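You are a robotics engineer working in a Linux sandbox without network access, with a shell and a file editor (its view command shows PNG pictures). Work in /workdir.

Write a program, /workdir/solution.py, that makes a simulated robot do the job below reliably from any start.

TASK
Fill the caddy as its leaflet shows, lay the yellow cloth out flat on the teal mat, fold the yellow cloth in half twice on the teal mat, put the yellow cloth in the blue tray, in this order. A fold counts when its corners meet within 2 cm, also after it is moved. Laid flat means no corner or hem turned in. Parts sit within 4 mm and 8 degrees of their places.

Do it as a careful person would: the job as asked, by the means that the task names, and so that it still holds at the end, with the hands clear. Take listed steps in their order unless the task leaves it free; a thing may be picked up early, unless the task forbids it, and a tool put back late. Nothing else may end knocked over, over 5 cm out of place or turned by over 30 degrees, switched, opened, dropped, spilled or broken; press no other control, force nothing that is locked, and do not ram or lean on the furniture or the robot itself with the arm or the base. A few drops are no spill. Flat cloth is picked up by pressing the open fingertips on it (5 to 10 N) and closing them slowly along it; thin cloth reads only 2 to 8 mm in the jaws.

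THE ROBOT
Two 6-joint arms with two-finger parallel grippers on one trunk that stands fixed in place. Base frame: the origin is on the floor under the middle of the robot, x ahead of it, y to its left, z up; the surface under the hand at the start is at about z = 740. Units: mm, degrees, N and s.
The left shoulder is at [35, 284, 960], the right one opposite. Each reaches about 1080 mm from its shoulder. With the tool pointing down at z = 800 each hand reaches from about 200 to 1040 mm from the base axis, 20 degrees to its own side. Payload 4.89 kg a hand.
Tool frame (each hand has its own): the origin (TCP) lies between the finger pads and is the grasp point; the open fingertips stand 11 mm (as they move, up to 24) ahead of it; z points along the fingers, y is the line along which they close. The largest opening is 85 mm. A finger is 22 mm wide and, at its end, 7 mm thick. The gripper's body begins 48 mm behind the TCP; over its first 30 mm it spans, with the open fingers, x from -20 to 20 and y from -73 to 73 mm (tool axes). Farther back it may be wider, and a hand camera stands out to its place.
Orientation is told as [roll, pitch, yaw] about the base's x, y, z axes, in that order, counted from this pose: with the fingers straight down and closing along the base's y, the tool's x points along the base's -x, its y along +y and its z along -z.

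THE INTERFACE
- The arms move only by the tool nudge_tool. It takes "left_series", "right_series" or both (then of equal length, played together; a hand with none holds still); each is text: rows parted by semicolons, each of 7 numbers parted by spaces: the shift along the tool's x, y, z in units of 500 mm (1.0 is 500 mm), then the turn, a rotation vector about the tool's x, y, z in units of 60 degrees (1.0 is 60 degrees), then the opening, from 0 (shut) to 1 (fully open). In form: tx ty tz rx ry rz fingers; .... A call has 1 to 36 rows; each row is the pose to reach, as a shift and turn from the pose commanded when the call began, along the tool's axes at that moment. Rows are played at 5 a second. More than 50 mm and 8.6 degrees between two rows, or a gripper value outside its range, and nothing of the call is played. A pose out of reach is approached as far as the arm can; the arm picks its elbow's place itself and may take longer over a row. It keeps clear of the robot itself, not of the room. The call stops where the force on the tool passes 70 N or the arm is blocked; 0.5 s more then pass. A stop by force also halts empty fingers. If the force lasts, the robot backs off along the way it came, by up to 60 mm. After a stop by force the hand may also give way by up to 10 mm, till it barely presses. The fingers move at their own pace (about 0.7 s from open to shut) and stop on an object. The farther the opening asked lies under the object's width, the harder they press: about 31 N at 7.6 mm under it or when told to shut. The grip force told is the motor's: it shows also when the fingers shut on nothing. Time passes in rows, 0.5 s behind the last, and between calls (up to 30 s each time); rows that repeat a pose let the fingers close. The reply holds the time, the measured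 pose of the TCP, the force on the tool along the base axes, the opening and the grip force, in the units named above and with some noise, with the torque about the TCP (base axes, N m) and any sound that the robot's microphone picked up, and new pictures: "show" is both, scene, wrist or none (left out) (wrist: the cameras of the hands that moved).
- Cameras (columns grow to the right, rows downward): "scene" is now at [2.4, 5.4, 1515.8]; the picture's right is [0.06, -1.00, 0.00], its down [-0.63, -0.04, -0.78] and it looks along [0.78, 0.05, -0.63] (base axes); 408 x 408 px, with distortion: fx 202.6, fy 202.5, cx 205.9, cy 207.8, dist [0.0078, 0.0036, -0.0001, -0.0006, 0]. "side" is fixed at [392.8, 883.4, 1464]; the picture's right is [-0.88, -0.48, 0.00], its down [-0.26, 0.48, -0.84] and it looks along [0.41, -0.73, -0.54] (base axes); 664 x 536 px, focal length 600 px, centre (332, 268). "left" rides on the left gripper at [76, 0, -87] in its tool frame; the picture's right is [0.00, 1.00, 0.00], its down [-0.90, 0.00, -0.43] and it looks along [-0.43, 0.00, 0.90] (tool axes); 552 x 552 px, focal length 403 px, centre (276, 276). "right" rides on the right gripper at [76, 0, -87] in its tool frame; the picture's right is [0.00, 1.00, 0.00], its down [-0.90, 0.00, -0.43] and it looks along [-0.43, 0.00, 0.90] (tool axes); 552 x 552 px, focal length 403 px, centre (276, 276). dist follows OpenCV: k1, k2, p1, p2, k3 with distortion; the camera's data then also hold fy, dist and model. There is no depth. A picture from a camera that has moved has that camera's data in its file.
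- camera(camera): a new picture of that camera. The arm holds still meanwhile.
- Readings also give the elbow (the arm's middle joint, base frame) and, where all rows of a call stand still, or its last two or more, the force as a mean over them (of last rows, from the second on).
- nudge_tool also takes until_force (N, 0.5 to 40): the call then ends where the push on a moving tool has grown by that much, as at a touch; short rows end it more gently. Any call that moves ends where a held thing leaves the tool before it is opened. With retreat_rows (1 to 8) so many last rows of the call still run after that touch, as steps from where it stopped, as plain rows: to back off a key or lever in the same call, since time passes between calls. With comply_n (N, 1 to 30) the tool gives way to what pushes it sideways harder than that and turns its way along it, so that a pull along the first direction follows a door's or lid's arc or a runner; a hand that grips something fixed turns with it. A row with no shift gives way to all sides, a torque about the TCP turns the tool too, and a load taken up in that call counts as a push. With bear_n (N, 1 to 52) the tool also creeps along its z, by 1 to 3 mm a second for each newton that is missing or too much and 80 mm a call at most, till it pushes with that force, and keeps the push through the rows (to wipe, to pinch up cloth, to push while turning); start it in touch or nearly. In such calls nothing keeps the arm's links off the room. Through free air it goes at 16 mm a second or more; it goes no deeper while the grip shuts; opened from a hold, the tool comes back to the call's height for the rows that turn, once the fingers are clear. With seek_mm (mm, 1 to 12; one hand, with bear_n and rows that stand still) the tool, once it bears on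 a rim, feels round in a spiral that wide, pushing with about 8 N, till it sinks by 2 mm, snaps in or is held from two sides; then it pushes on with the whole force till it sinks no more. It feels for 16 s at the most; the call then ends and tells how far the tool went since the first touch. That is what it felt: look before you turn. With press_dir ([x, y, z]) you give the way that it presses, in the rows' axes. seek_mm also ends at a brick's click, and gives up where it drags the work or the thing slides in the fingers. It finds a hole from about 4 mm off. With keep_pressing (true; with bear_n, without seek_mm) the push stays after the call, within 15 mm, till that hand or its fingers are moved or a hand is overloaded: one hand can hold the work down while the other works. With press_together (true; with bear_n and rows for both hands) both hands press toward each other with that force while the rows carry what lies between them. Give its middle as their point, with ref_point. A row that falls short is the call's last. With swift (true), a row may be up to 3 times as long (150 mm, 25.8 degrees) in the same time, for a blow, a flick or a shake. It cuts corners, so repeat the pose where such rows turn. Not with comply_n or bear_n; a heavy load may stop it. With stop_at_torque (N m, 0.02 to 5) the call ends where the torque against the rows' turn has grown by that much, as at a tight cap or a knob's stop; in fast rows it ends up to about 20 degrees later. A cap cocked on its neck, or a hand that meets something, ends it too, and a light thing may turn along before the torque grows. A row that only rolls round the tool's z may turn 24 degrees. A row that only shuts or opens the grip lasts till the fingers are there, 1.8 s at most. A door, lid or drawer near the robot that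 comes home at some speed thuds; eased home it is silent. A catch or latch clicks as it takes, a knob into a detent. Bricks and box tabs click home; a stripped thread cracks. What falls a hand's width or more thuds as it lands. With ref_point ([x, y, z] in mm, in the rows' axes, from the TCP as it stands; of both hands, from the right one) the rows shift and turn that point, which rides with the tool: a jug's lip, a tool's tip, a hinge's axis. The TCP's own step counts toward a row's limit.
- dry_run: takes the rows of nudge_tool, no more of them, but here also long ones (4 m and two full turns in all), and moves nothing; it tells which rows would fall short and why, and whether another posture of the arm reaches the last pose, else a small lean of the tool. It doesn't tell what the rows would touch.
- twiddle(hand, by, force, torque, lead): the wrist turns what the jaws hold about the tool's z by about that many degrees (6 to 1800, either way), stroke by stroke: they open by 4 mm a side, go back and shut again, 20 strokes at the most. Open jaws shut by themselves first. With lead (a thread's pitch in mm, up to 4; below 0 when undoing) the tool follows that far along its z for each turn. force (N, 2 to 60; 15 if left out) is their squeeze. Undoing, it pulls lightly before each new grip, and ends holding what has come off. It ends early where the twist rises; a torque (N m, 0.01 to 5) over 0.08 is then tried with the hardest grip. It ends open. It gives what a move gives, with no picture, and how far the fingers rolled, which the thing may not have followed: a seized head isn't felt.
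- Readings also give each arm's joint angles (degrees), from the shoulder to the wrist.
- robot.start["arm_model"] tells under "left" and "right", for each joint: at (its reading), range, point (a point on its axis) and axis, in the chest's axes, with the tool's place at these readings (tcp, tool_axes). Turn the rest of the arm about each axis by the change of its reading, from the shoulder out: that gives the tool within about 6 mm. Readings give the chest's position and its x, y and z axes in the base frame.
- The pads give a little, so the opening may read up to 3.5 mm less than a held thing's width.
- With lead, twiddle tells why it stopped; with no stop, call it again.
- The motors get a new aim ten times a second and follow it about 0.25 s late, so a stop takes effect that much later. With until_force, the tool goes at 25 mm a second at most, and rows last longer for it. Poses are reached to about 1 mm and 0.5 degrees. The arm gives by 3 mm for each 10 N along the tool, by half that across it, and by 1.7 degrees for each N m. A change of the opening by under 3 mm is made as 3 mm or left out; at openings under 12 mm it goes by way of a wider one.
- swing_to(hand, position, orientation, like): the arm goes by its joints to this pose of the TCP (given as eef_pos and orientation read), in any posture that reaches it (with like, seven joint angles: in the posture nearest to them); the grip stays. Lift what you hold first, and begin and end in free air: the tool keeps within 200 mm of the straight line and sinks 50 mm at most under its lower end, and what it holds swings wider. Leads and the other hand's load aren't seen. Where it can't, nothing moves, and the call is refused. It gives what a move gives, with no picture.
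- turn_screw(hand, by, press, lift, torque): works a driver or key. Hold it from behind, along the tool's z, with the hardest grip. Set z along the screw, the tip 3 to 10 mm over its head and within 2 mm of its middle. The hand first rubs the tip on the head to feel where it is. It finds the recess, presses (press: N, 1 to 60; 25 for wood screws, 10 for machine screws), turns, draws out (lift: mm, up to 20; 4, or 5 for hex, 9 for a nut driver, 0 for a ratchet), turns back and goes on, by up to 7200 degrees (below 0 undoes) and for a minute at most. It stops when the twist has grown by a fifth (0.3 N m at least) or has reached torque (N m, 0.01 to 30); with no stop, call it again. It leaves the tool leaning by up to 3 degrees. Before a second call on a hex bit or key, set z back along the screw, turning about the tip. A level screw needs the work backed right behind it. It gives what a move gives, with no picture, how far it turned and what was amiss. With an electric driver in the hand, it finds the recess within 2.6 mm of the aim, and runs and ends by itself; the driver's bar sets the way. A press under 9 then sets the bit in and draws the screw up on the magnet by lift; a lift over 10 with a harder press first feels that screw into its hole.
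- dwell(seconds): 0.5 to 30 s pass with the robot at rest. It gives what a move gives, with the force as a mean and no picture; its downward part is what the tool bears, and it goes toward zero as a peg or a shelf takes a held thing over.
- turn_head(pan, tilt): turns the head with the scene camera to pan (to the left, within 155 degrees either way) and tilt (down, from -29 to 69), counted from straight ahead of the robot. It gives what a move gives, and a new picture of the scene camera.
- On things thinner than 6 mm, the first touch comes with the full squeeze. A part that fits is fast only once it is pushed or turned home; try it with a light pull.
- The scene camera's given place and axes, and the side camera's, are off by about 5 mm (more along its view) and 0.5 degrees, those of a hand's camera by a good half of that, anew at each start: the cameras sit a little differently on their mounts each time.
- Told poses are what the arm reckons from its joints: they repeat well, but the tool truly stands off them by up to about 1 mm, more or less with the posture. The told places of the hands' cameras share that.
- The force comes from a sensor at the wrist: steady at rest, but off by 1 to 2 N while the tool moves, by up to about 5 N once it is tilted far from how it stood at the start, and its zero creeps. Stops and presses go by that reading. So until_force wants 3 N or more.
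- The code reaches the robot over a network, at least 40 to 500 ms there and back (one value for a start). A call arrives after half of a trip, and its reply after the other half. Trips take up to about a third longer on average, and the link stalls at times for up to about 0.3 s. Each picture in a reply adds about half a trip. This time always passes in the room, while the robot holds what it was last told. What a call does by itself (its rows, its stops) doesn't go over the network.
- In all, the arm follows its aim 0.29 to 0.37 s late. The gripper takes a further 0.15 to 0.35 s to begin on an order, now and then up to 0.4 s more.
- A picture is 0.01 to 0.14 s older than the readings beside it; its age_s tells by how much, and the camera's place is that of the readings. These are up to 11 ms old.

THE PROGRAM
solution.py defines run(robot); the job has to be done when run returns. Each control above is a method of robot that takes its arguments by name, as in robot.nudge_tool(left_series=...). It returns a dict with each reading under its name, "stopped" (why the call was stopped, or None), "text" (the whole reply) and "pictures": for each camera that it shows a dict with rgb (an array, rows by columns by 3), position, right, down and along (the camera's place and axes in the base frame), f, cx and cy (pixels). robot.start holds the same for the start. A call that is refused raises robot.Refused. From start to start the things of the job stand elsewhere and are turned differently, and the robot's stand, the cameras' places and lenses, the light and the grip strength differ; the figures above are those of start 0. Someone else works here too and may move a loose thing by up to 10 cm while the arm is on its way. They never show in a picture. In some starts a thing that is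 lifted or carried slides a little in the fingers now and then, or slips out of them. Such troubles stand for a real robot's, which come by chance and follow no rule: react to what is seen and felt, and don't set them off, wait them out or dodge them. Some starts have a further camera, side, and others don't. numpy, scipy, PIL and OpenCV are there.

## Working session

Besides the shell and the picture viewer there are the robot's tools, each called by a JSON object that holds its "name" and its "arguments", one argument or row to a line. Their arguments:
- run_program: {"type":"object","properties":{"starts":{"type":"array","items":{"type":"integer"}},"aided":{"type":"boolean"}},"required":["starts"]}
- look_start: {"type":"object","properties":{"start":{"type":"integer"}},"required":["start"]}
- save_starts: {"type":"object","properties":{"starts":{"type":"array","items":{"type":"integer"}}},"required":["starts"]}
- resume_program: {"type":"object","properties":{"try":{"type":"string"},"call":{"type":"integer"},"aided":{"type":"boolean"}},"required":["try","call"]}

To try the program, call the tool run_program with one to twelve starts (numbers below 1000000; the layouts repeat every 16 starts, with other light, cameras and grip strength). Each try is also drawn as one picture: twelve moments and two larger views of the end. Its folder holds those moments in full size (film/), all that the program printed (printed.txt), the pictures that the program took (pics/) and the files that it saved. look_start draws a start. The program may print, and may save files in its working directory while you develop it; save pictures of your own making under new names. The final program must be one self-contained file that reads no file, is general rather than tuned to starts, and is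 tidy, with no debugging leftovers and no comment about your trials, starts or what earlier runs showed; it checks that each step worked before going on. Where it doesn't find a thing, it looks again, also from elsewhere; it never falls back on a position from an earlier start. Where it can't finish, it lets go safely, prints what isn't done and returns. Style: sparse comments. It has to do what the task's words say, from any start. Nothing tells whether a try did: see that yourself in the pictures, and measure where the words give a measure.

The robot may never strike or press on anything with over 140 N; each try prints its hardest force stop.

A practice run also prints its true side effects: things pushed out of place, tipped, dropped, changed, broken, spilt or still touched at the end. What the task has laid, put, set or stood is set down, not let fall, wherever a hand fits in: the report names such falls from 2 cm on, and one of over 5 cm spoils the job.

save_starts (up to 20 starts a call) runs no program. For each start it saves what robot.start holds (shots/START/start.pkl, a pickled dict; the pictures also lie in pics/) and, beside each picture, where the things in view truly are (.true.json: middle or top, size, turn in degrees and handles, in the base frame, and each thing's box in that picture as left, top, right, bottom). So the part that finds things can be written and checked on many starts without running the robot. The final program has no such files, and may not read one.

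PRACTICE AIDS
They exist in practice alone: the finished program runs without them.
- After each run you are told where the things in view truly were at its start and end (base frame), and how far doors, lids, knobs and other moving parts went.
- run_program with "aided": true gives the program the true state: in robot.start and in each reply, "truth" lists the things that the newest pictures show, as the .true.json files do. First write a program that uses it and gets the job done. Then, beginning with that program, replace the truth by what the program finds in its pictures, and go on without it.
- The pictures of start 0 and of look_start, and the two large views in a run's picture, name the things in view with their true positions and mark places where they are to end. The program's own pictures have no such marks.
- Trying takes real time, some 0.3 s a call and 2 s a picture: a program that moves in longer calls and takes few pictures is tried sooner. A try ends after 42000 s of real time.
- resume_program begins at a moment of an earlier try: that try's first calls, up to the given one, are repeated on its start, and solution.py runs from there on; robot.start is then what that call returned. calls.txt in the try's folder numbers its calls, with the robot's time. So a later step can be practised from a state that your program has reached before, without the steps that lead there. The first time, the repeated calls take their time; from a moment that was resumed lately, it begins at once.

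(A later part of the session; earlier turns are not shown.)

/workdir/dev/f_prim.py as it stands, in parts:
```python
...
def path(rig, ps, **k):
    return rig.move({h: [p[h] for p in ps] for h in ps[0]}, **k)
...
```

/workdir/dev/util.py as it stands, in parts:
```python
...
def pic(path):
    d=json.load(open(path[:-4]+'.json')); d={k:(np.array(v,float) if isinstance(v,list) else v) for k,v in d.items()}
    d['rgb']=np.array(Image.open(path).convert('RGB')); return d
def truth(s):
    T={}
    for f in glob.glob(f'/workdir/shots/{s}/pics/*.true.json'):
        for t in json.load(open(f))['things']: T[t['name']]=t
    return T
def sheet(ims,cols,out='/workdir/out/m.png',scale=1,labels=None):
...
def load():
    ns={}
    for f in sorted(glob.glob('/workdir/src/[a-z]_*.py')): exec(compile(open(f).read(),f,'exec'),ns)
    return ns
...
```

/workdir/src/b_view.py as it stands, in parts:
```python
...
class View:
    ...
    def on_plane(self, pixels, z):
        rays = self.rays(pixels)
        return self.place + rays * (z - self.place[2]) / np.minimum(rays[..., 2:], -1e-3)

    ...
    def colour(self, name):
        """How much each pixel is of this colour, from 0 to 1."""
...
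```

```bash
cd /workdir; nproc; free -g | head -2; which gcc cc g++ clang; python3 -c "import numba" ; python3 -c "import mujoco"; cat dev/osheet.py dev/cl.py; ls runs/034_start1 | head -30; ls runs/034_start1/pics | sed -n 1,400p | tr '\n' ' ' | cut -c1-1500
```

```text
2
               total        used        free      shared  buff/cache   available
Mem:               3           0           3           0           0           3
import sys,os,re; sys.path.insert(0,'/workdir/dev')
from util import *
# osheet.py RUN STARTS TAGS [first count cols scale]: outline drawings
run,starts,tags=sys.argv[1:4]; a=sys.argv[4:]+['0','99','8','.42'][len(sys.argv)-4:]
ims=[];lab=[]
for s in starts.split(','):
    d=f'/workdir/runs/{run}_start{s}'; ns=[int(m[0]) for m in re.findall(r'^\[(\d+) \S+ \S+\] @(%s) '%tags,open(d+'/log.txt').read(),re.M)]
    ns=[n for n in ns if os.path.exists(f'{d}/o_{n:04d}.jpg')][int(a[0]):][:int(a[1])]
    for n in ns: ims.append(f'{d}/o_{n:04d}.jpg'); lab.append(f'{s}:{n}')
sheet(ims,int(a[2]),scale=float(a[3]),labels=lab)
import sys,glob,re
# cl.py RUN START [from to]: the cloth stage in short
for d in sorted(glob.glob(f'/workdir/runs/{sys.argv[1]}_start{sys.argv[2]}')):
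    L=open(d+'/log.txt').read().split('\n'); k=next((i for i,l in enumerate(L) if 'FILLED' in l),0); print('==',d[-8:])
    a,b=(int(sys.argv[3]),int(sys.argv[4])) if len(sys.argv)>4 else (0,9999)
    for l in L[k:]:
        m=re.match(r'\[(\d+) \S+ \S+\] (\S+) ?(.*?) ?\| ?(.*)',l)
        if not m: 
            if 'Error' in l or 'Trouble' in l: print(l[:150])
            continue
        n,tag,rest,T=m.groups()
        if tag in (("press","closed","stretch","hem","@@swept") if len(sys.argv)<6 else ("stretch","hem")) or not a<=int(n)<=b: continue
        T=T.replace(', ',',').replace('T ','')
        if tag=='@see': rest=' '.join(rest.split()[:2])+' '+' '.join(re.findall(r', (\d\.?\d*)\)',rest)); 
        elif tag=='@dragged': rest=' '.join(f'{x}:{y}' for x,y in re.findall(r'\], (\d+), \d+, \d+, ([\d.]+)\)',rest))
        elif tag=='@@taken': rest=re.sub(r'\.\d+','',rest).replace("'",'').replace(', ',','); T=''
        elif tag=='@hover': rest=re.sub(r'(\d\d)\.\d+',r'\1',rest); T=''
        print(n,tag.strip('@'),rest[:130],T)
calls.txt
film
film.png
log.txt
o_0140.jpg
o_0142.jpg
o_0162.jpg
o_0164.jpg
o_0200.jpg
o_0244.jpg
o_0287.jpg
o_0332.jpg
o_0355.jpg
o_0374.jpg
o_0406.jpg
pics
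printed.txt
solution.py
state.pkl
truth.jsonl
000_left.json 000_left.png 000_right.json 000_right.png 000_scene.json 000_scene.png 000_side.json 000_side.png 004_left.json 004_left.png 006_left.json 006_left.png 009_left.json 009_left.png 011_left.json 011_left.png 015_left.json 015_left.png 019_right.json 019_right.png 022_right.json 022_right.png 026_right.json 026_right.png 029_right.json 029_right.png 031_right.json 031_right.png 035_left.json 035_left.png 038_left.json 038_left.png 040_left.json 040_left.png 043_left.json 043_left.png 051_left.json 051_left.png 060_left.json 060_left.png 068_left.json 068_left.png 074_left.json 074_left.png 076_left.json 076_left.png 084_left.json 084_left.png 090_left.json 090_left.png 092_left.json 092_left.png 100_left.json 100_left.png 105_left.json 105_left.png 108_left.json 108_left.png 115_left.json 115_left.png 120_left.json 120_left.png 123_left.json 123_left.png 130_left.json 130_left.png 135_left.json 135_left.png 138_left.json 138_left.png 145_left.json 145_left.png 150_left.json 150_left.png 153_left.json 153_left.png 160_left.json 160_left.png 165_left.json 165_left.png 169_right.json 169_right.png 171_right.json 171_right.png 173_right.json 173_right.png 184_side.json 184_side.png 187_side.json 187_side.png 189_side.json 189_side.png 191_side.json 191_side.png 193_left.json 193_left.png 196_left.json 196_left.png 198_left.json 198_left.png 206_side.json 206_side.png 208_side.json 208_side.png 210_side.json 210_side.png 212_side.json 212_side.png 214_side.json 214_sidewhich: no gcc in (/usr/local/sbin:/usr/local/bin:/usr/sbin:/usr/bin:/sbin:/bin)
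which: no cc in (/usr/local/sbin:/usr/local/bin:/usr/sbin:/usr/bin:/sbin:/bin)
which: no g++ in (/usr/local/sbin:/usr/local/bin:/usr/sbin:/usr/bin:/sbin:/bin)
which: no clang in (/usr/local/sbin:/usr/local/bin:/usr/sbin:/usr/bin:/sbin:/bin)
Traceback (most recent call last):
  File "<string>", line 1, in <module>
    import numba
ModuleNotFoundError: No module named 'numba'
```

```bash
cd /workdir; python3 dev/osheet.py 034 0,1,2,3,5,6,8,9,10,11,14 see 0 1 4 .8; python3 dev/cl.py 034 1 320 410 all; cat dev/util.py
```

```text
== 4_start1
320 press left 8.5 0.08 0.33 743.3 
320 press right 7.7 0.02 0.79 742.5 
321 press left 10.7 0.06 0.25 743.3 
321 press right 9.3 -0.00 0.79 742.5 
322 press left 10.5 0.02 0.18 743.3 
322 press right 9.2 -0.04 0.79 742.5 
323 press left 11.0 0.04 0.18 743.3 
323 press right 10.9 -0.02 0.83 742.5 
324 press left 10.8 0.05 0.14 743.3 
324 press right 10.6 -0.03 0.83 742.5 
339 press left 0.7 -0.03 0.0 743.2 
339 press right 1.4 0.04 0.0 742.8 
340 press left 7.9 0.00 0.0 743.2 
340 press right 7.4 0.01 0.0 742.8 
341 closed [(2.0, (5.5)), (2.0, (6.5))] 
343 taken [(left,[785,203],180,270,0,(743),2),(right,[788,-35],180,90,0,(742),2)] 
345 swept (0, 168.0, 0) [(2.0, [785.5, 204 , 935.3, -89.2, 0.1, 0 ]), (2.0, [787.6, -37.2, 934.9, 90.4, 0.4, 0 ])] [[782,-66,790],[794,211,795],[802,220,778],[795,-70,797]] o=0.11 d=277,21,291,15,287,281
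347 swept (0, 8, 45) [(2.0, [663.6, 205.8, 768.2, -90.1, -0 , 44.8]), (2.0, [663.7, -34.8, 767.9, 90.2, -0.2, -44.8])] [[804,-64,746],[785,212,750],[814,222,754],[785,-70,744]] o=0.47 d=277,31,294,20,286,282
355 folded [299.6 147 ] 0.95 [[806,-64,745],[785,211,750],[813,221,754],[793,-70,746]] o=0.49 d=276,30,292,14,285,281
357 centre [741.5 81.2] [740.3 80.8] [741 83.1] True [[806,-64,745],[785,211,750],[813,221,754],[793,-70,746]] o=0.49 d=276,30,292,14,285,281
359 press right 1.0 -0.04 0.0 743.3 
360 press right 7.5 -0.03 0.0 743.3 
361 closed [(3.2, (7.80))] 
363 taken [(right,[740,80],-90,-0,0,(743),2)] 
365 swept (0, 170.0, 0) [(2.3, [740.2, 81.1, 936.9, -1 , -0 , 0 ])] [[801,79,792],[740,102,793],[788,97,791],[791,68,790]] o=0.08 d=65,48,29,15,22,61
367 swept (0, 9, 45) [(2.3, [725.6, -17.3, 769 , -0.2, -0.3, 45.2])] [[789,119,744],[714,117,752],[773,123,751],[780,114,743]] o=0.25 d=75,59,14,10,18,67
374 folded [159.4 145.3] 0.88 [[789,119,744],[715,117,751],[774,124,751],[780,114,743]] o=0.26 d=74,59,14,10,17,66
374 slide 69.01 -46.78 [[789,119,744],[715,117,751],[774,124,751],[780,114,743]] o=0.26 d=74,59,14,10,17,66
378 press right -0.5 -0.00 0.0 752.1 
379 press right -0.2 -0.11 0.0 752.1 
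380 press right 0.9 0.01 0.0 752.1 
381 press right 2.9 -0.07 0.0 752.1 
382 press right 3.7 -0.07 0.08 752.1 
387 slide -23.10 -42.27 [[696,122,744],[619,125,755],[682,127,750],[688,117,743]] o=0.24 d=78,63,14,9,16,70
392 gripped 2.9 [[694,116,744],[618,124,755],[681,121,750],[686,112,743]] o=0.25 d=77,63,12,9,15,70
394 swept (-99, 185.0, 10) [(2.9, [666.8, 58 , 948 , 90.1, -0.1, -9.5])] [[668,106,794],[679,122,845],[688,123,810],[668,103,806]] o=0.07 d=55,36,29,12,31,45
396 swept (-150, 195.0, 10) [(2.9, [831.4, -235.5, 963.9, 90.1, 0.1, -10 ])] [[831,-186,812],[847,-187,835],[854,-173,823],[831,-190,822]] o=0.07 d=28,20,29,11,29,21
397 tray [0.6 0.1 0 -0.2 0 0 ] (1.0, 0.41) [[834,-185,812],[849,-187,836],[857,-173,823],[833,-190,822]] o=0.07 d=28,21,29,11,28,21
399 swept (0, 10, 38) [(2.9, [670.8, -235.4, 773.8, 89.9, -0.1, -38.1])] [[811,-182,745],[789,-191,752],[804,-182,763],[795,-181,745]] o=0.24 d=25,21,20,16,19,14
406 folded [149.3 145.2] 0.90 [[811,-182,745],[789,-191,753],[805,-183,764],[795,-181,745]] o=0.25 d=25,21,22,16,20,14
407 DONE  
import json,glob,numpy as np,cv2
from PIL import Image
def pic(path):
    d=json.load(open(path[:-4]+'.json')); d={k:(np.array(v,float) if isinstance(v,list) else v) for k,v in d.items()}
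    d['rgb']=np.array(Image.open(path).convert('RGB')); return d
def truth(s):
    T={}
    for f in glob.glob(f'/workdir/shots/{s}/pics/*.true.json'):
        for t in json.load(open(f))['things']: T[t['name']]=t
    return T
def sheet(ims,cols,out='/workdir/out/m.png',scale=1,labels=None):
    ims=[np.array(Image.open(i).convert('RGB')) if isinstance(i,str) else i for i in ims]
    ims=[np.dstack([i]*3) if i.ndim==2 else i for i in ims]
    ims=[cv2.resize(np.ascontiguousarray(i).astype(np.uint8),None,fx=scale,fy=scale,interpolation=cv2.INTER_AREA if scale<1 else cv2.INTER_CUBIC) for i in ims]
    h=max(i.shape[0] for i in ims);w=max(i.shape[1] for i in ims)
    S=np.zeros((h*((len(ims)-1)//cols+1),w*cols,3),np.uint8)
    for k,i in enumerate(ims):
        if labels: cv2.putText(i,str(labels[k]),(4,16),0,.5,(255,0,0),2)
        S[k//cols*h:k//cols*h+i.shape[0],k%cols*w:k%cols*w+i.shape[1]]=i
    Image.fromarray(S).save(out)
def load():
    ns={}
    for f in sorted(glob.glob('/workdir/src/[a-z]_*.py')): exec(compile(open(f).read(),f,'exec'),ns)
    return ns
def draw(view,pts,im=None,col=(0,255,0),k=1):
    if im is None: im=cv2.resize(view.rgb.astype(np.uint8),None,fx=k,fy=k,interpolation=cv2.INTER_CUBIC)
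    for u,v in view.project(pts):
        if abs(u)<1e4 and abs(v)<1e4: cv2.circle(im,(int(((u+.5)*k-.5)*16),int(((v+.5)*k-.5)*16)),16,col,-1,cv2.LINE_AA,4)
    return im
```

View /workdir/out/m.png

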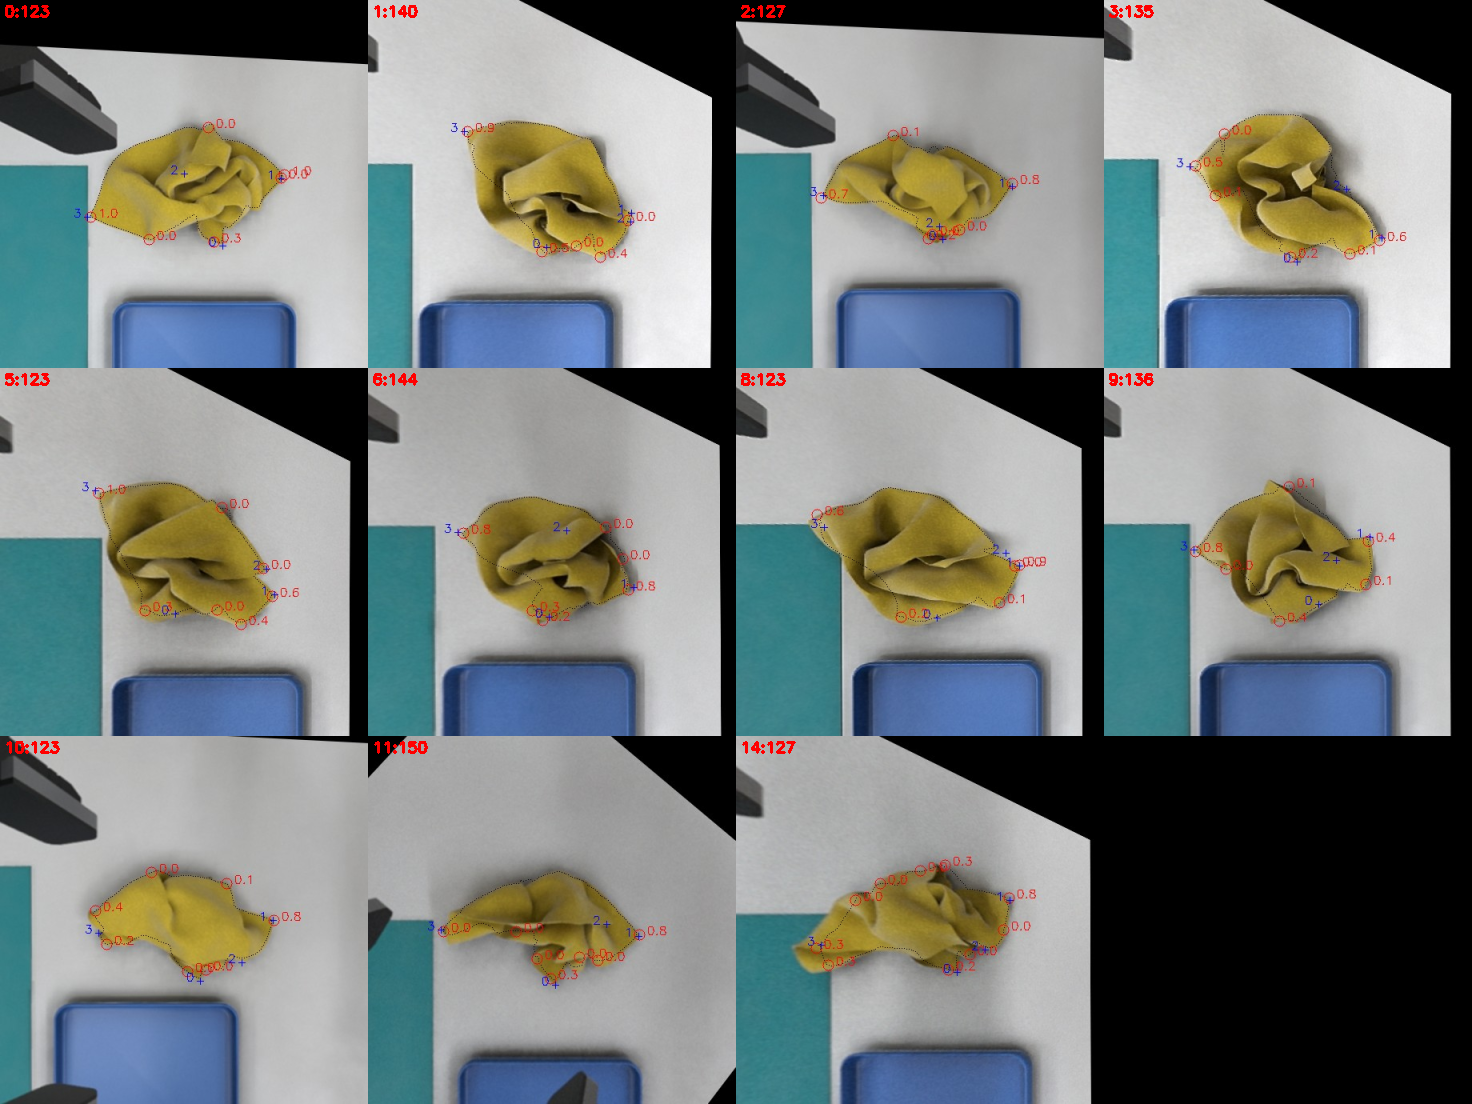

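```bash
cd /workdir; sed -n '/^\[332 /,/^\[339 /p' runs/034_start1/log.txt | cut -c1-420; ls runs/034_start1/pics/*.png | tail -32 | xargs -n1 basename | tr '\n' ' '; sed -n '325,365p' runs/034_start1/calls.txt | cut -c1-90
```

```text
[332 627s 2188r] @see 2 1.01 [[645 230]
 [645 -57]
 [932 -62]
 [929 231]] [([932, -62], 90, 1, (1.0)), ([929, 231], 97, 1, (0.98)), ([645, 230], 97, 4, (0.91)), ([645, -57], 103, 0, (0.82))] | T [[643, -60, 745], [642, 227, 743], [927, 231, 745], [930, -63, 743]] o=0.97 d=287,285,294,287,407,409
[336 633s 2195r] @FLAT [[642.4 225.8]
 [644.9 -56.8]
 [932.1 -62.8]
 [928.2 229.5]] | T [[643, -60, 745], [642, 227, 743], [927, 231, 745], [930, -63, 743]] o=0.97 d=287,285,294,287,407,409
[339 640s 2208r] press left 0.7 -0.03 0.0 743.2 | 
334_right.png 346_side.png 348_side.png 350_side.png 352_side.png 354_side.png 357_side.png 359_side.png 376_right.png 378_right.png 381_left.png 382_right.png 389_side.png 391_side.png 394_side.png 400_right.png 402_right.png 404_right.png 411_side.png 413_side.png 415_side.png 420_right.png 422_right.png 424_right.png 436_right.png 441_side.png 443_side.png 445_side.png 446_right.png 448_side.png 454_right.png 456_right.png 325 609.0 s nudge_tool
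326 613.2 s nudge_tool
327 615.1 s nudge_tool
328 619.2 s nudge_tool
329 623.0 s nudge_tool
330 623.0 s camera
331 626.9 s nudge_tool
332 627.0 s camera
333 628.9 s nudge_tool
334 633.2 s nudge_tool
335 633.3 s camera
336 633.4 s camera
337 637.2 s nudge_tool
338 638.8 s nudge_tool
339 640.3 s nudge_tool
340 641.6 s nudge_tool
341 647.3 s nudge_tool
342 649.2 s nudge_tool
343 649.3 s camera
344 652.6 s nudge_tool
345 652.7 s camera
346 659.0 s nudge_tool
347 659.1 s camera
348 660.7 s nudge_tool
349 662.2 s nudge_tool
350 664.1 s nudge_tool
351 669.4 s nudge_tool
352 674.3 s nudge_tool
353 674.4 s camera
354 678.3 s nudge_tool
355 678.4 s camera
356 682.3 s nudge_tool
357 682.4 s camera
358 686.2 s nudge_tool
359 687.9 s nudge_tool
360 689.2 s nudge_tool
361 699.0 s nudge_tool
362 700.9 s nudge_tool
363 701.0 s camera
364 704.3 s nudge_tool
365 704.4 s camera
```

```bash
cd /workdir; python3 - <<'E'
import sys; sys.path.insert(0,'dev')
from util import *
d='runs/034_start1/pics/'
ims=[np.array(Image.open(d+f).convert('RGB')) for f in ['376_right.png','378_right.png','381_left.png','382_right.png','400_right.png','402_right.png']]
for f in ['389_side.png','391_side.png','394_side.png']:
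    i=np.array(Image.open(d+f).convert('RGB')); ims.append(cv2.resize(i[110:386,200:476],None,fx=2,fy=2,interpolation=cv2.INTER_CUBIC))
sheet(ims,3,scale=.9)
E
```

```text
(no output)
```

View /workdir/out/m.png

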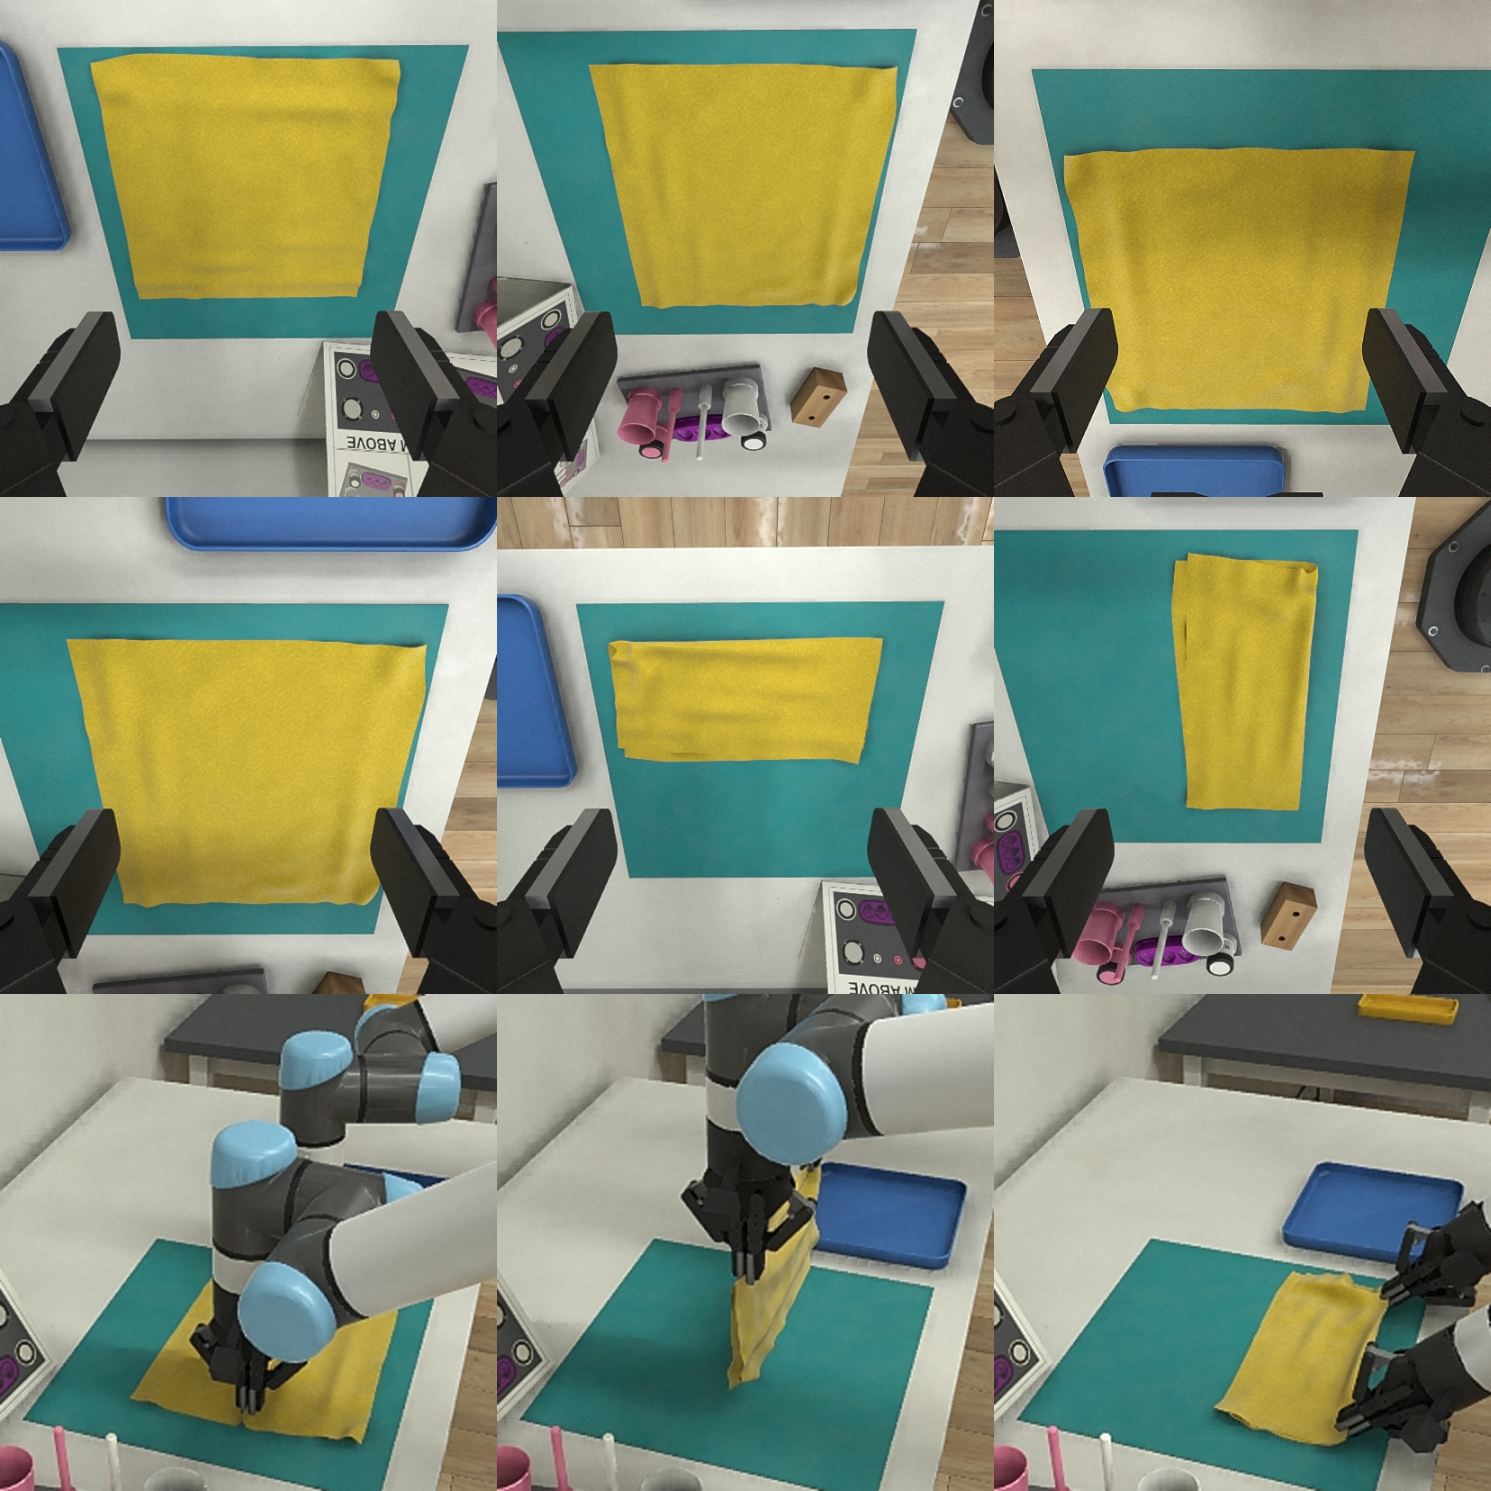

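```bash
cd /workdir; grep -h -A6 '@FLAT' runs/034_start*/log.txt | grep -v press | cut -c1-300 | head -30; for s in 0 1; do grep -n '@@taken' runs/034_start$s/log.txt | cut -c1-330| tail -5; done
```

```text
[494 967s 4003r] @FLAT [[643.7 140.9]
 [644.8 -141.2]
 [932.2 -130 ]
 [917.1 164.8]] | T [[643, -142, 743], [644, 140, 743], [917, 165, 743], [931, -130, 743]] o=0.94 d=282,274,295,288,411,394
--
[336 633s 2195r] @FLAT [[642.4 225.8]
 [644.9 -56.8]
 [932.1 -62.8]
 [928.2 229.5]] | T [[643, -60, 745], [642, 227, 743], [927, 231, 745], [930, -63, 743]] o=0.97 d=287,285,294,287,407,409
--
[360 688s 2839r] @FLAT [[660.7 315.7]
 [643.1 25.9]
 [925.5 5.6]
 [946.4 292.6]] | T [[643, 26, 746], [925, 4, 741], [948, 292, 743], [659, 316, 744]] o=0.96 d=283,289,290,290,405,410
925:[1161 2285s 10782r] @@taken [('left', [696.1, 104.7], 181.80, 271.80, 0, (743.15), 2.0), ('right', [702.8, -109.3], 181.80, 91.80, 0, (743.75), 7.5)] | T [[666, 123, 743], [685, -130, 744], [923, -160, 752], [855, 50, 743]] o=0.78 d=254,240,221,203,382,248
965:[1205 2366s 11127r] @@taken [('left', [699.4, 106.1], 179.60, 269.60, 0, (743.05), 2.0), ('right', [697.9, -106.5], 179.60, 89.60, 0, (743.55), 2.4)] | T [[672, 128, 743], [682, -126, 743], [896, -182, 752], [847, 36, 743]] o=0.75 d=254,221,224,198,383,231
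1005:[1249 2447s 11513r] @@taken [('left', [699.7, 105.9], 179.82, 269.82, 0, (742.85), 2.0), ('right', [699.1, -104.3], 179.82, 89.82, 0, (743.55), 7.1)] | T [[673, 127, 743], [682, -123, 744], [893, -185, 752], [847, 33, 743]] o=0.74 d=250,220,223,198,382,227
1043:[1292 2526s 11843r] @@taken [('left', [701.6, 104.8], 179.58, 269.58, 0, (743.05), 2.0), ('right', [700 , -106.9], 179.58, 89.58, 0, (743.55), 2.4)] | T [[674, 126, 743], [685, -129, 743], [897, -184, 752], [850, 34, 743]] o=0.74 d=255,219,223,199,382,232
1087:[1338 2610s 12251r] @@taken [('left', [698.4, 106.2], 179.38, 269.38, 0, (743.05), 2.0), ('right', [696.2, -100.3], 179.38, 89.38, 0, (743.85), 2.7)] | T [[671, 125, 743], [680, -129, 743], [895, -181, 752], [849, 35, 743]] o=0.74 d=254,221,221,199,379,235
132:[214 409s 1027r] @@taken [('left', [870.8, 201.3], 159.43, 249.43, 0, (743.85), 2.3), ('right', [787.4, -20.9], 159.43, 69.43, 0, (743.15), 2.3)] | T [[767, -39, 753], [862, 210, 742], [785, 130, 743], [879, -18, 746]] o=0.44 d=267,111,175,114,170,229
175:[258 487s 1407r] @@taken [('left', [861.3, 224.9], 4.31, -85.68, 0, (743.55), 2.3), ('right', [879.5, -16.2], 4.31, 94.31, 16, (743.07), 2.0)] | T [[659, -59, 743], [657, 213, 743], [875, 251, 743], [898, -37, 743]] o=0.84 d=272,221,289,240,378,347
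220:[302 573s 1899r] @@taken [('left', [875.1, 204 ], 1.07, -88.92, 0, (743.25), 2.0), ('right', [879.6, -31.9], 1.07, 91.07, 8, (742.84), 2.3)] | T [[652, -65, 745], [663, 209, 743], [894, 224, 743], [897, -57, 743]] o=0.86 d=274,231,281,245,377,354
258:[343 649s 2250r] @@taken [('left', [785.5, 203.6], 180.64, 270.64, 0, (743.15), 2.0), ('right', [788.2, -35.8], 180.64, 90.64, 0, (742.75), 2.0)] | T [[678, -69, 744], [663, 218, 743], [914, 227, 745], [905, -67, 743]] o=0.84 d=287,251,294,227,379,374
270:[363 701s 2412r] @@taken [('right', [740.3, 80.8], -90.94, -0.94, 0, (743.26), 2.3)] | T [[806, -38, 745], [763, 186, 753], [790, 199, 753], [794, -43, 746]] o=0.39 d=228,30,242,13,238,231
```

```bash
cd /workdir; python3 - <<'E'
import sys,json; sys.path.insert(0,'dev')
from util import *
for l in open('runs/034_start1/truth.jsonl'):
    r=json.loads(l)
    if 336<=r['n']<=346: print(r['n'],r['name'],[ (r.get(h+'_finger_gap'),r.get(h+'_eef_pos'),r.get(h+'_wrist_force')) for h in ('left','right')])
r=[json.loads(l) for l in open('runs/034_start1/truth.jsonl')]
print([t for t in r[342]['truth'] if 'cloth' in t['name']])
E
python3 dev/osheet.py 034 0,3,5,8,9,10,11,14 dragged 0 2 4 .8
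```

```text
336 camera [(None, None, None), (None, None, None)]
337 nudge_tool [(43.9, [785.0, 203.9, 774.0], [0.3, 0.2, -0.2]), (43.9, [787.9, -36.4, 774.3], [-1.0, -0.4, -0.3])]
338 nudge_tool [(44.5, [785.4, 203.8, 765.1], [-0.2, 0.5, 1.2]), (43.9, [787.9, -36.4, 774.4], [-1.0, -0.5, -0.2])]
339 nudge_tool [(44.5, [785.4, 203.8, 765.2], [-0.1, 0.6, 0.5]), (44.5, [788.4, -36.2, 764.7], [-0.8, 0.5, 1.1])]
340 nudge_tool [(44.5, [785.6, 203.8, 764.9], [-1.2, 0.5, 7.7]), (44.5, [788.5, -36.2, 764.6], [-1.6, -0.6, 7.1])]
341 nudge_tool [(2.0, [786.2, 203.4, 767.2], [-0.2, 0.2, 5.3]), (2.0, [789.0, -35.3, 766.9], [-1.5, -0.3, 6.2])]
342 nudge_tool [(2.0, [785.4, 203.3, 767.4], [0.1, 0.3, -0.1]), (2.0, [788.7, -35.5, 767.2], [-0.8, 0.1, -0.6])]
343 camera [(None, None, None), (None, None, None)]
344 nudge_tool [(2.0, [785.5, 204.0, 935.3], [0.1, -0.7, -0.2]), (2.0, [787.6, -37.2, 934.9], [-1.2, 0.0, -1.0])]
345 camera [(None, None, None), (None, None, None)]
346 nudge_tool [(2.0, [663.6, 205.8, 768.2], [1.4, 1.9, -1.4]), (2.0, [663.7, -34.8, 767.9], [-1.0, -0.2, 0.0])]
[{'name': 'yellow cloth', 'centre': [787.0, 81.0, 745.0], 'corners': [[914.0, 227.0, 745.0], [663.0, 218.0, 743.0], [678.0, -69.0, 744.0], [905.0, -67.0, 743.0]], 'top_z': 758.0, 'own_corners': [[678.0, -69.0, 744.0], [663.0, 218.0, 743.0], [914.0, 227.0, 745.0], [905.0, -67.0, 743.0]], 'lies_open': 0.84}]
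```

View /workdir/out/m.png

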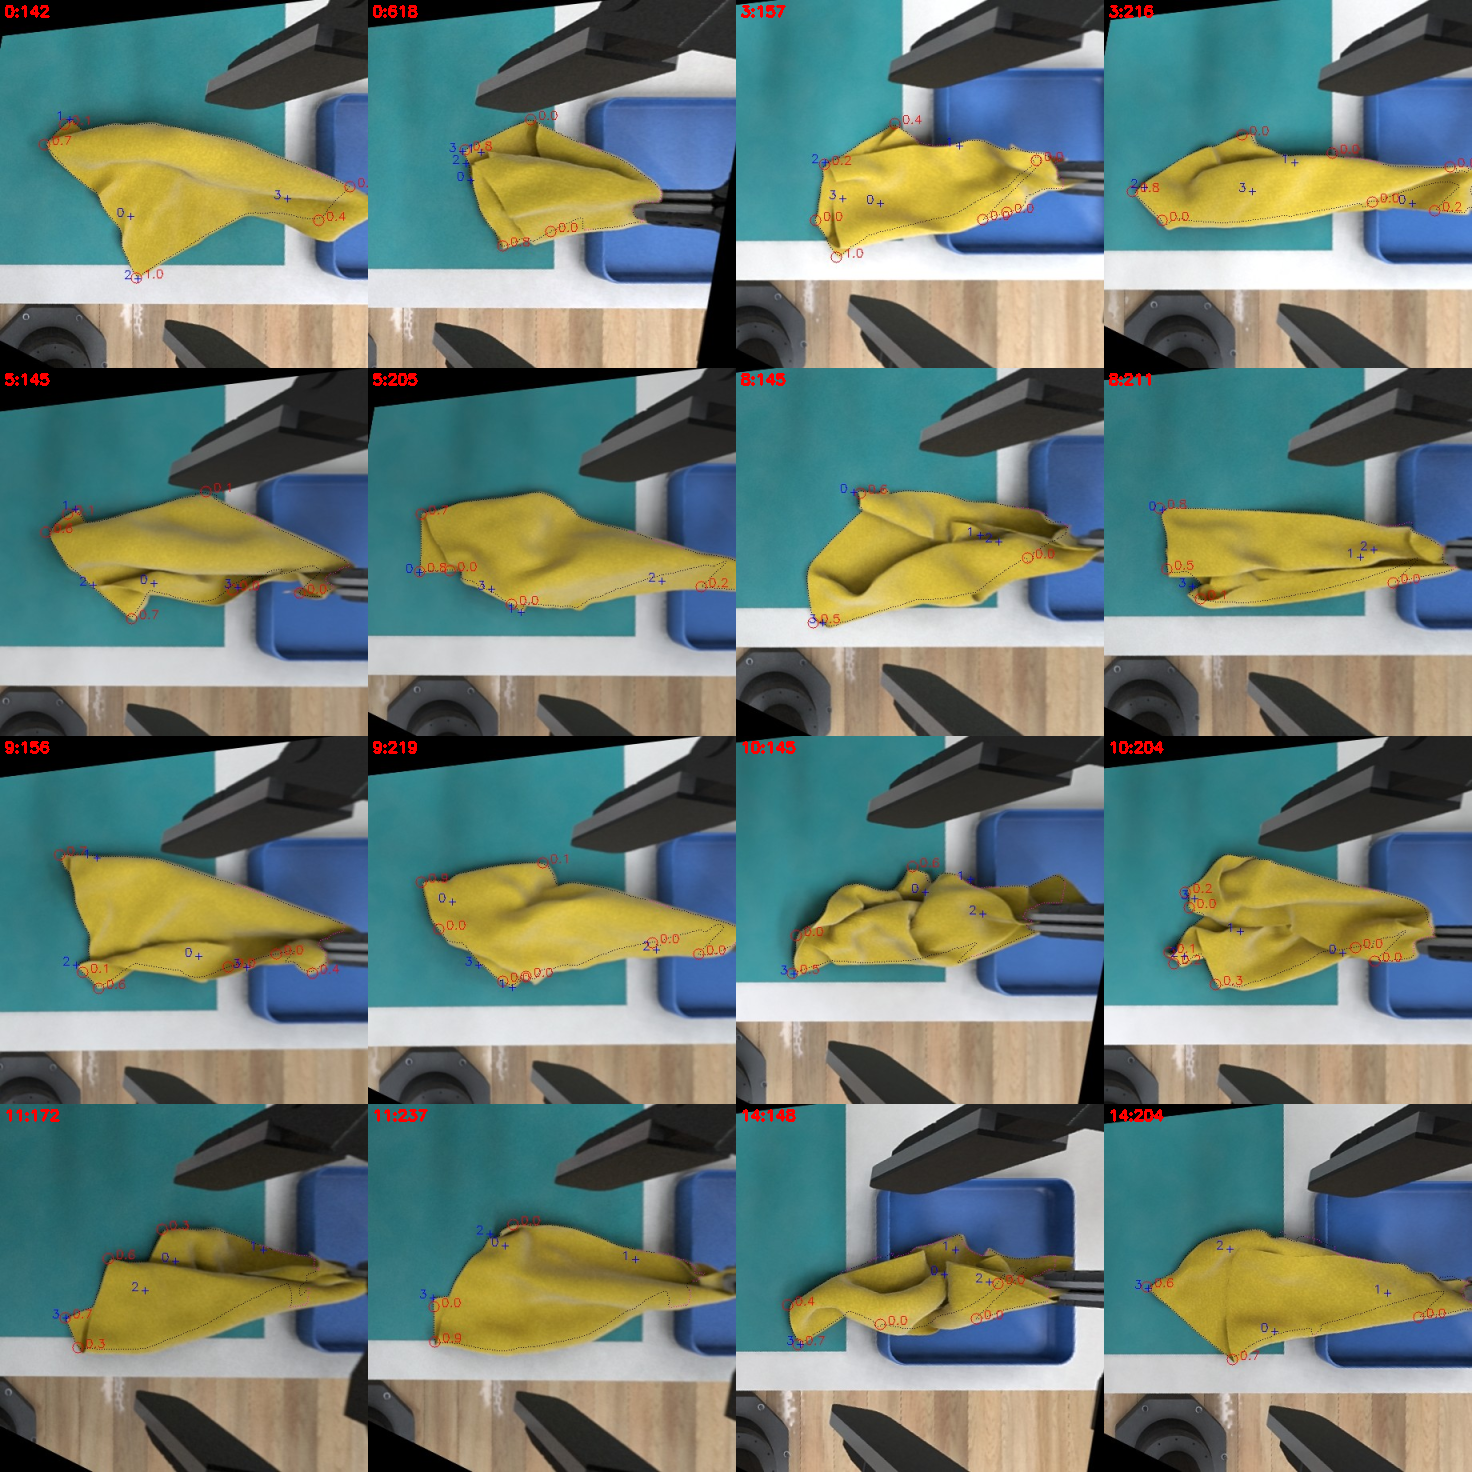

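```bash
cd /workdir; python3 - <<'E'
import sys,pickle,glob; sys.path.insert(0,'dev')
from util import *
N=load(); ims=[]
for s in (0,1,2,3,5,6,8,9,10,11,14):
    st=pickle.load(open(f'runs/034_start{s}/state.pkl','rb')); fl=[];cl=[];ex=None
    for f in sorted(glob.glob(f'runs/034_start{s}/pics/*_left.png')+glob.glob(f'runs/034_start{s}/pics/*_right.png'))[:70]:
        h=f.split('_')[-1][:-4]; v=N['View'](pic(f),st['gains'][h],st['mounts'][h],85.)
        P=v.on_plane(np.stack(np.meshgrid(np.arange(552.),np.arange(552.)),-1),740)
        r,g,b=cv2.split(v.smooth); y=(np.minimum(r,g)-b)/(r+g+b+30)
        out=(P[...,0]<560)&(P[...,0]>380)&(v.clear>0)
        if out.sum()>20000: fl.append(np.percentile(y[out],[50,99,99.9])); ex=v.rgb if ex is None else ex
        m=cv2.erode((v.colour('yellow')>.9).astype(np.uint8),np.ones((7,7)))>0; m&=(P[...,0]>600)&(P[...,0]<1100)&(v.clear>0)
        if m.sum()>15000: cl.append(np.percentile(y[m],[.1,1,50]))
    print(s,round(st['edge'],1),st['mat'][:4].round(1),'floor',np.median(fl,0).round(2),np.max(fl,0).round(2),'cloth',np.median(cl,0).round(2),np.min(cl,0).round(2)); ims.append(ex.clip(0,255))
sheet(ims,6,scale=.4)
E
```

```text
0 -240.5 [ 8.218e+02 -4.000e-01  7.396e+02 -1.000e-01] floor [0.05 0.06 0.07] [0.06 0.07 0.07] cloth [0.15 0.18 0.25] [0.13 0.16 0.24]
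1 -240.5 [821.1  99.7 740.3  -0. ] floor [0.05 0.06 0.07] [0.06 0.14 0.23] cloth [0.16 0.18 0.25] [0.13 0.14 0.21]
2 -240.5 [8.201e+02 1.400e+00 7.406e+02 3.000e-01] floor [0.05 0.06 0.07] [0.05 0.07 0.07] cloth [0.13 0.15 0.24] [0.13 0.14 0.23]
3 -240.5 [8.198e+02 1.498e+02 7.397e+02 1.000e-01] floor [0.05 0.06 0.06] [0.05 0.07 0.07] cloth [0.14 0.16 0.24] [0.13 0.14 0.22]
5 -240.5 [819.2  99.9 741.2   0. ] floor [0.05 0.06 0.07] [0.05 0.07 0.07] cloth [0.13 0.15 0.24] [0.13 0.13 0.22]
6 -240.5 [820.  200.  739.9  -0. ] floor [0.05 0.06 0.06] [0.06 0.07 0.08] cloth [0.14 0.16 0.25] [0.13 0.14 0.21]
8 -240.5 [8.205e+02 4.980e+01 7.398e+02 2.000e-01] floor [0.05 0.07 0.07] [0.06 0.07 0.07] cloth [0.13 0.15 0.25] [0.13 0.14 0.22]
9 -240.5 [8.193e+02 1.015e+02 7.401e+02 2.000e-01] floor [0.05 0.06 0.07] [0.06 0.07 0.07] cloth [0.14 0.16 0.24] [0.13 0.14 0.21]
10 -241.0 [8.197e+02 6.000e-01 7.412e+02 1.000e-01] floor [0.05 0.06 0.06] [0.06 0.07 0.07] cloth [0.14 0.17 0.24] [0.13 0.15 0.23]
11 -240.5 [ 820.3 -199.9  740.7    0. ] floor [0.06 0.07 0.07] [0.06 0.07 0.07] cloth [0.14 0.16 0.25] [0.13 0.14 0.24]
14 -240.5 [8.201e+02 1.996e+02 7.403e+02 1.000e-01] floor [0.05 0.07 0.07] [0.05 0.07 0.08] cloth [0.13 0.15 0.25] [0.13 0.13 0.18]
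```

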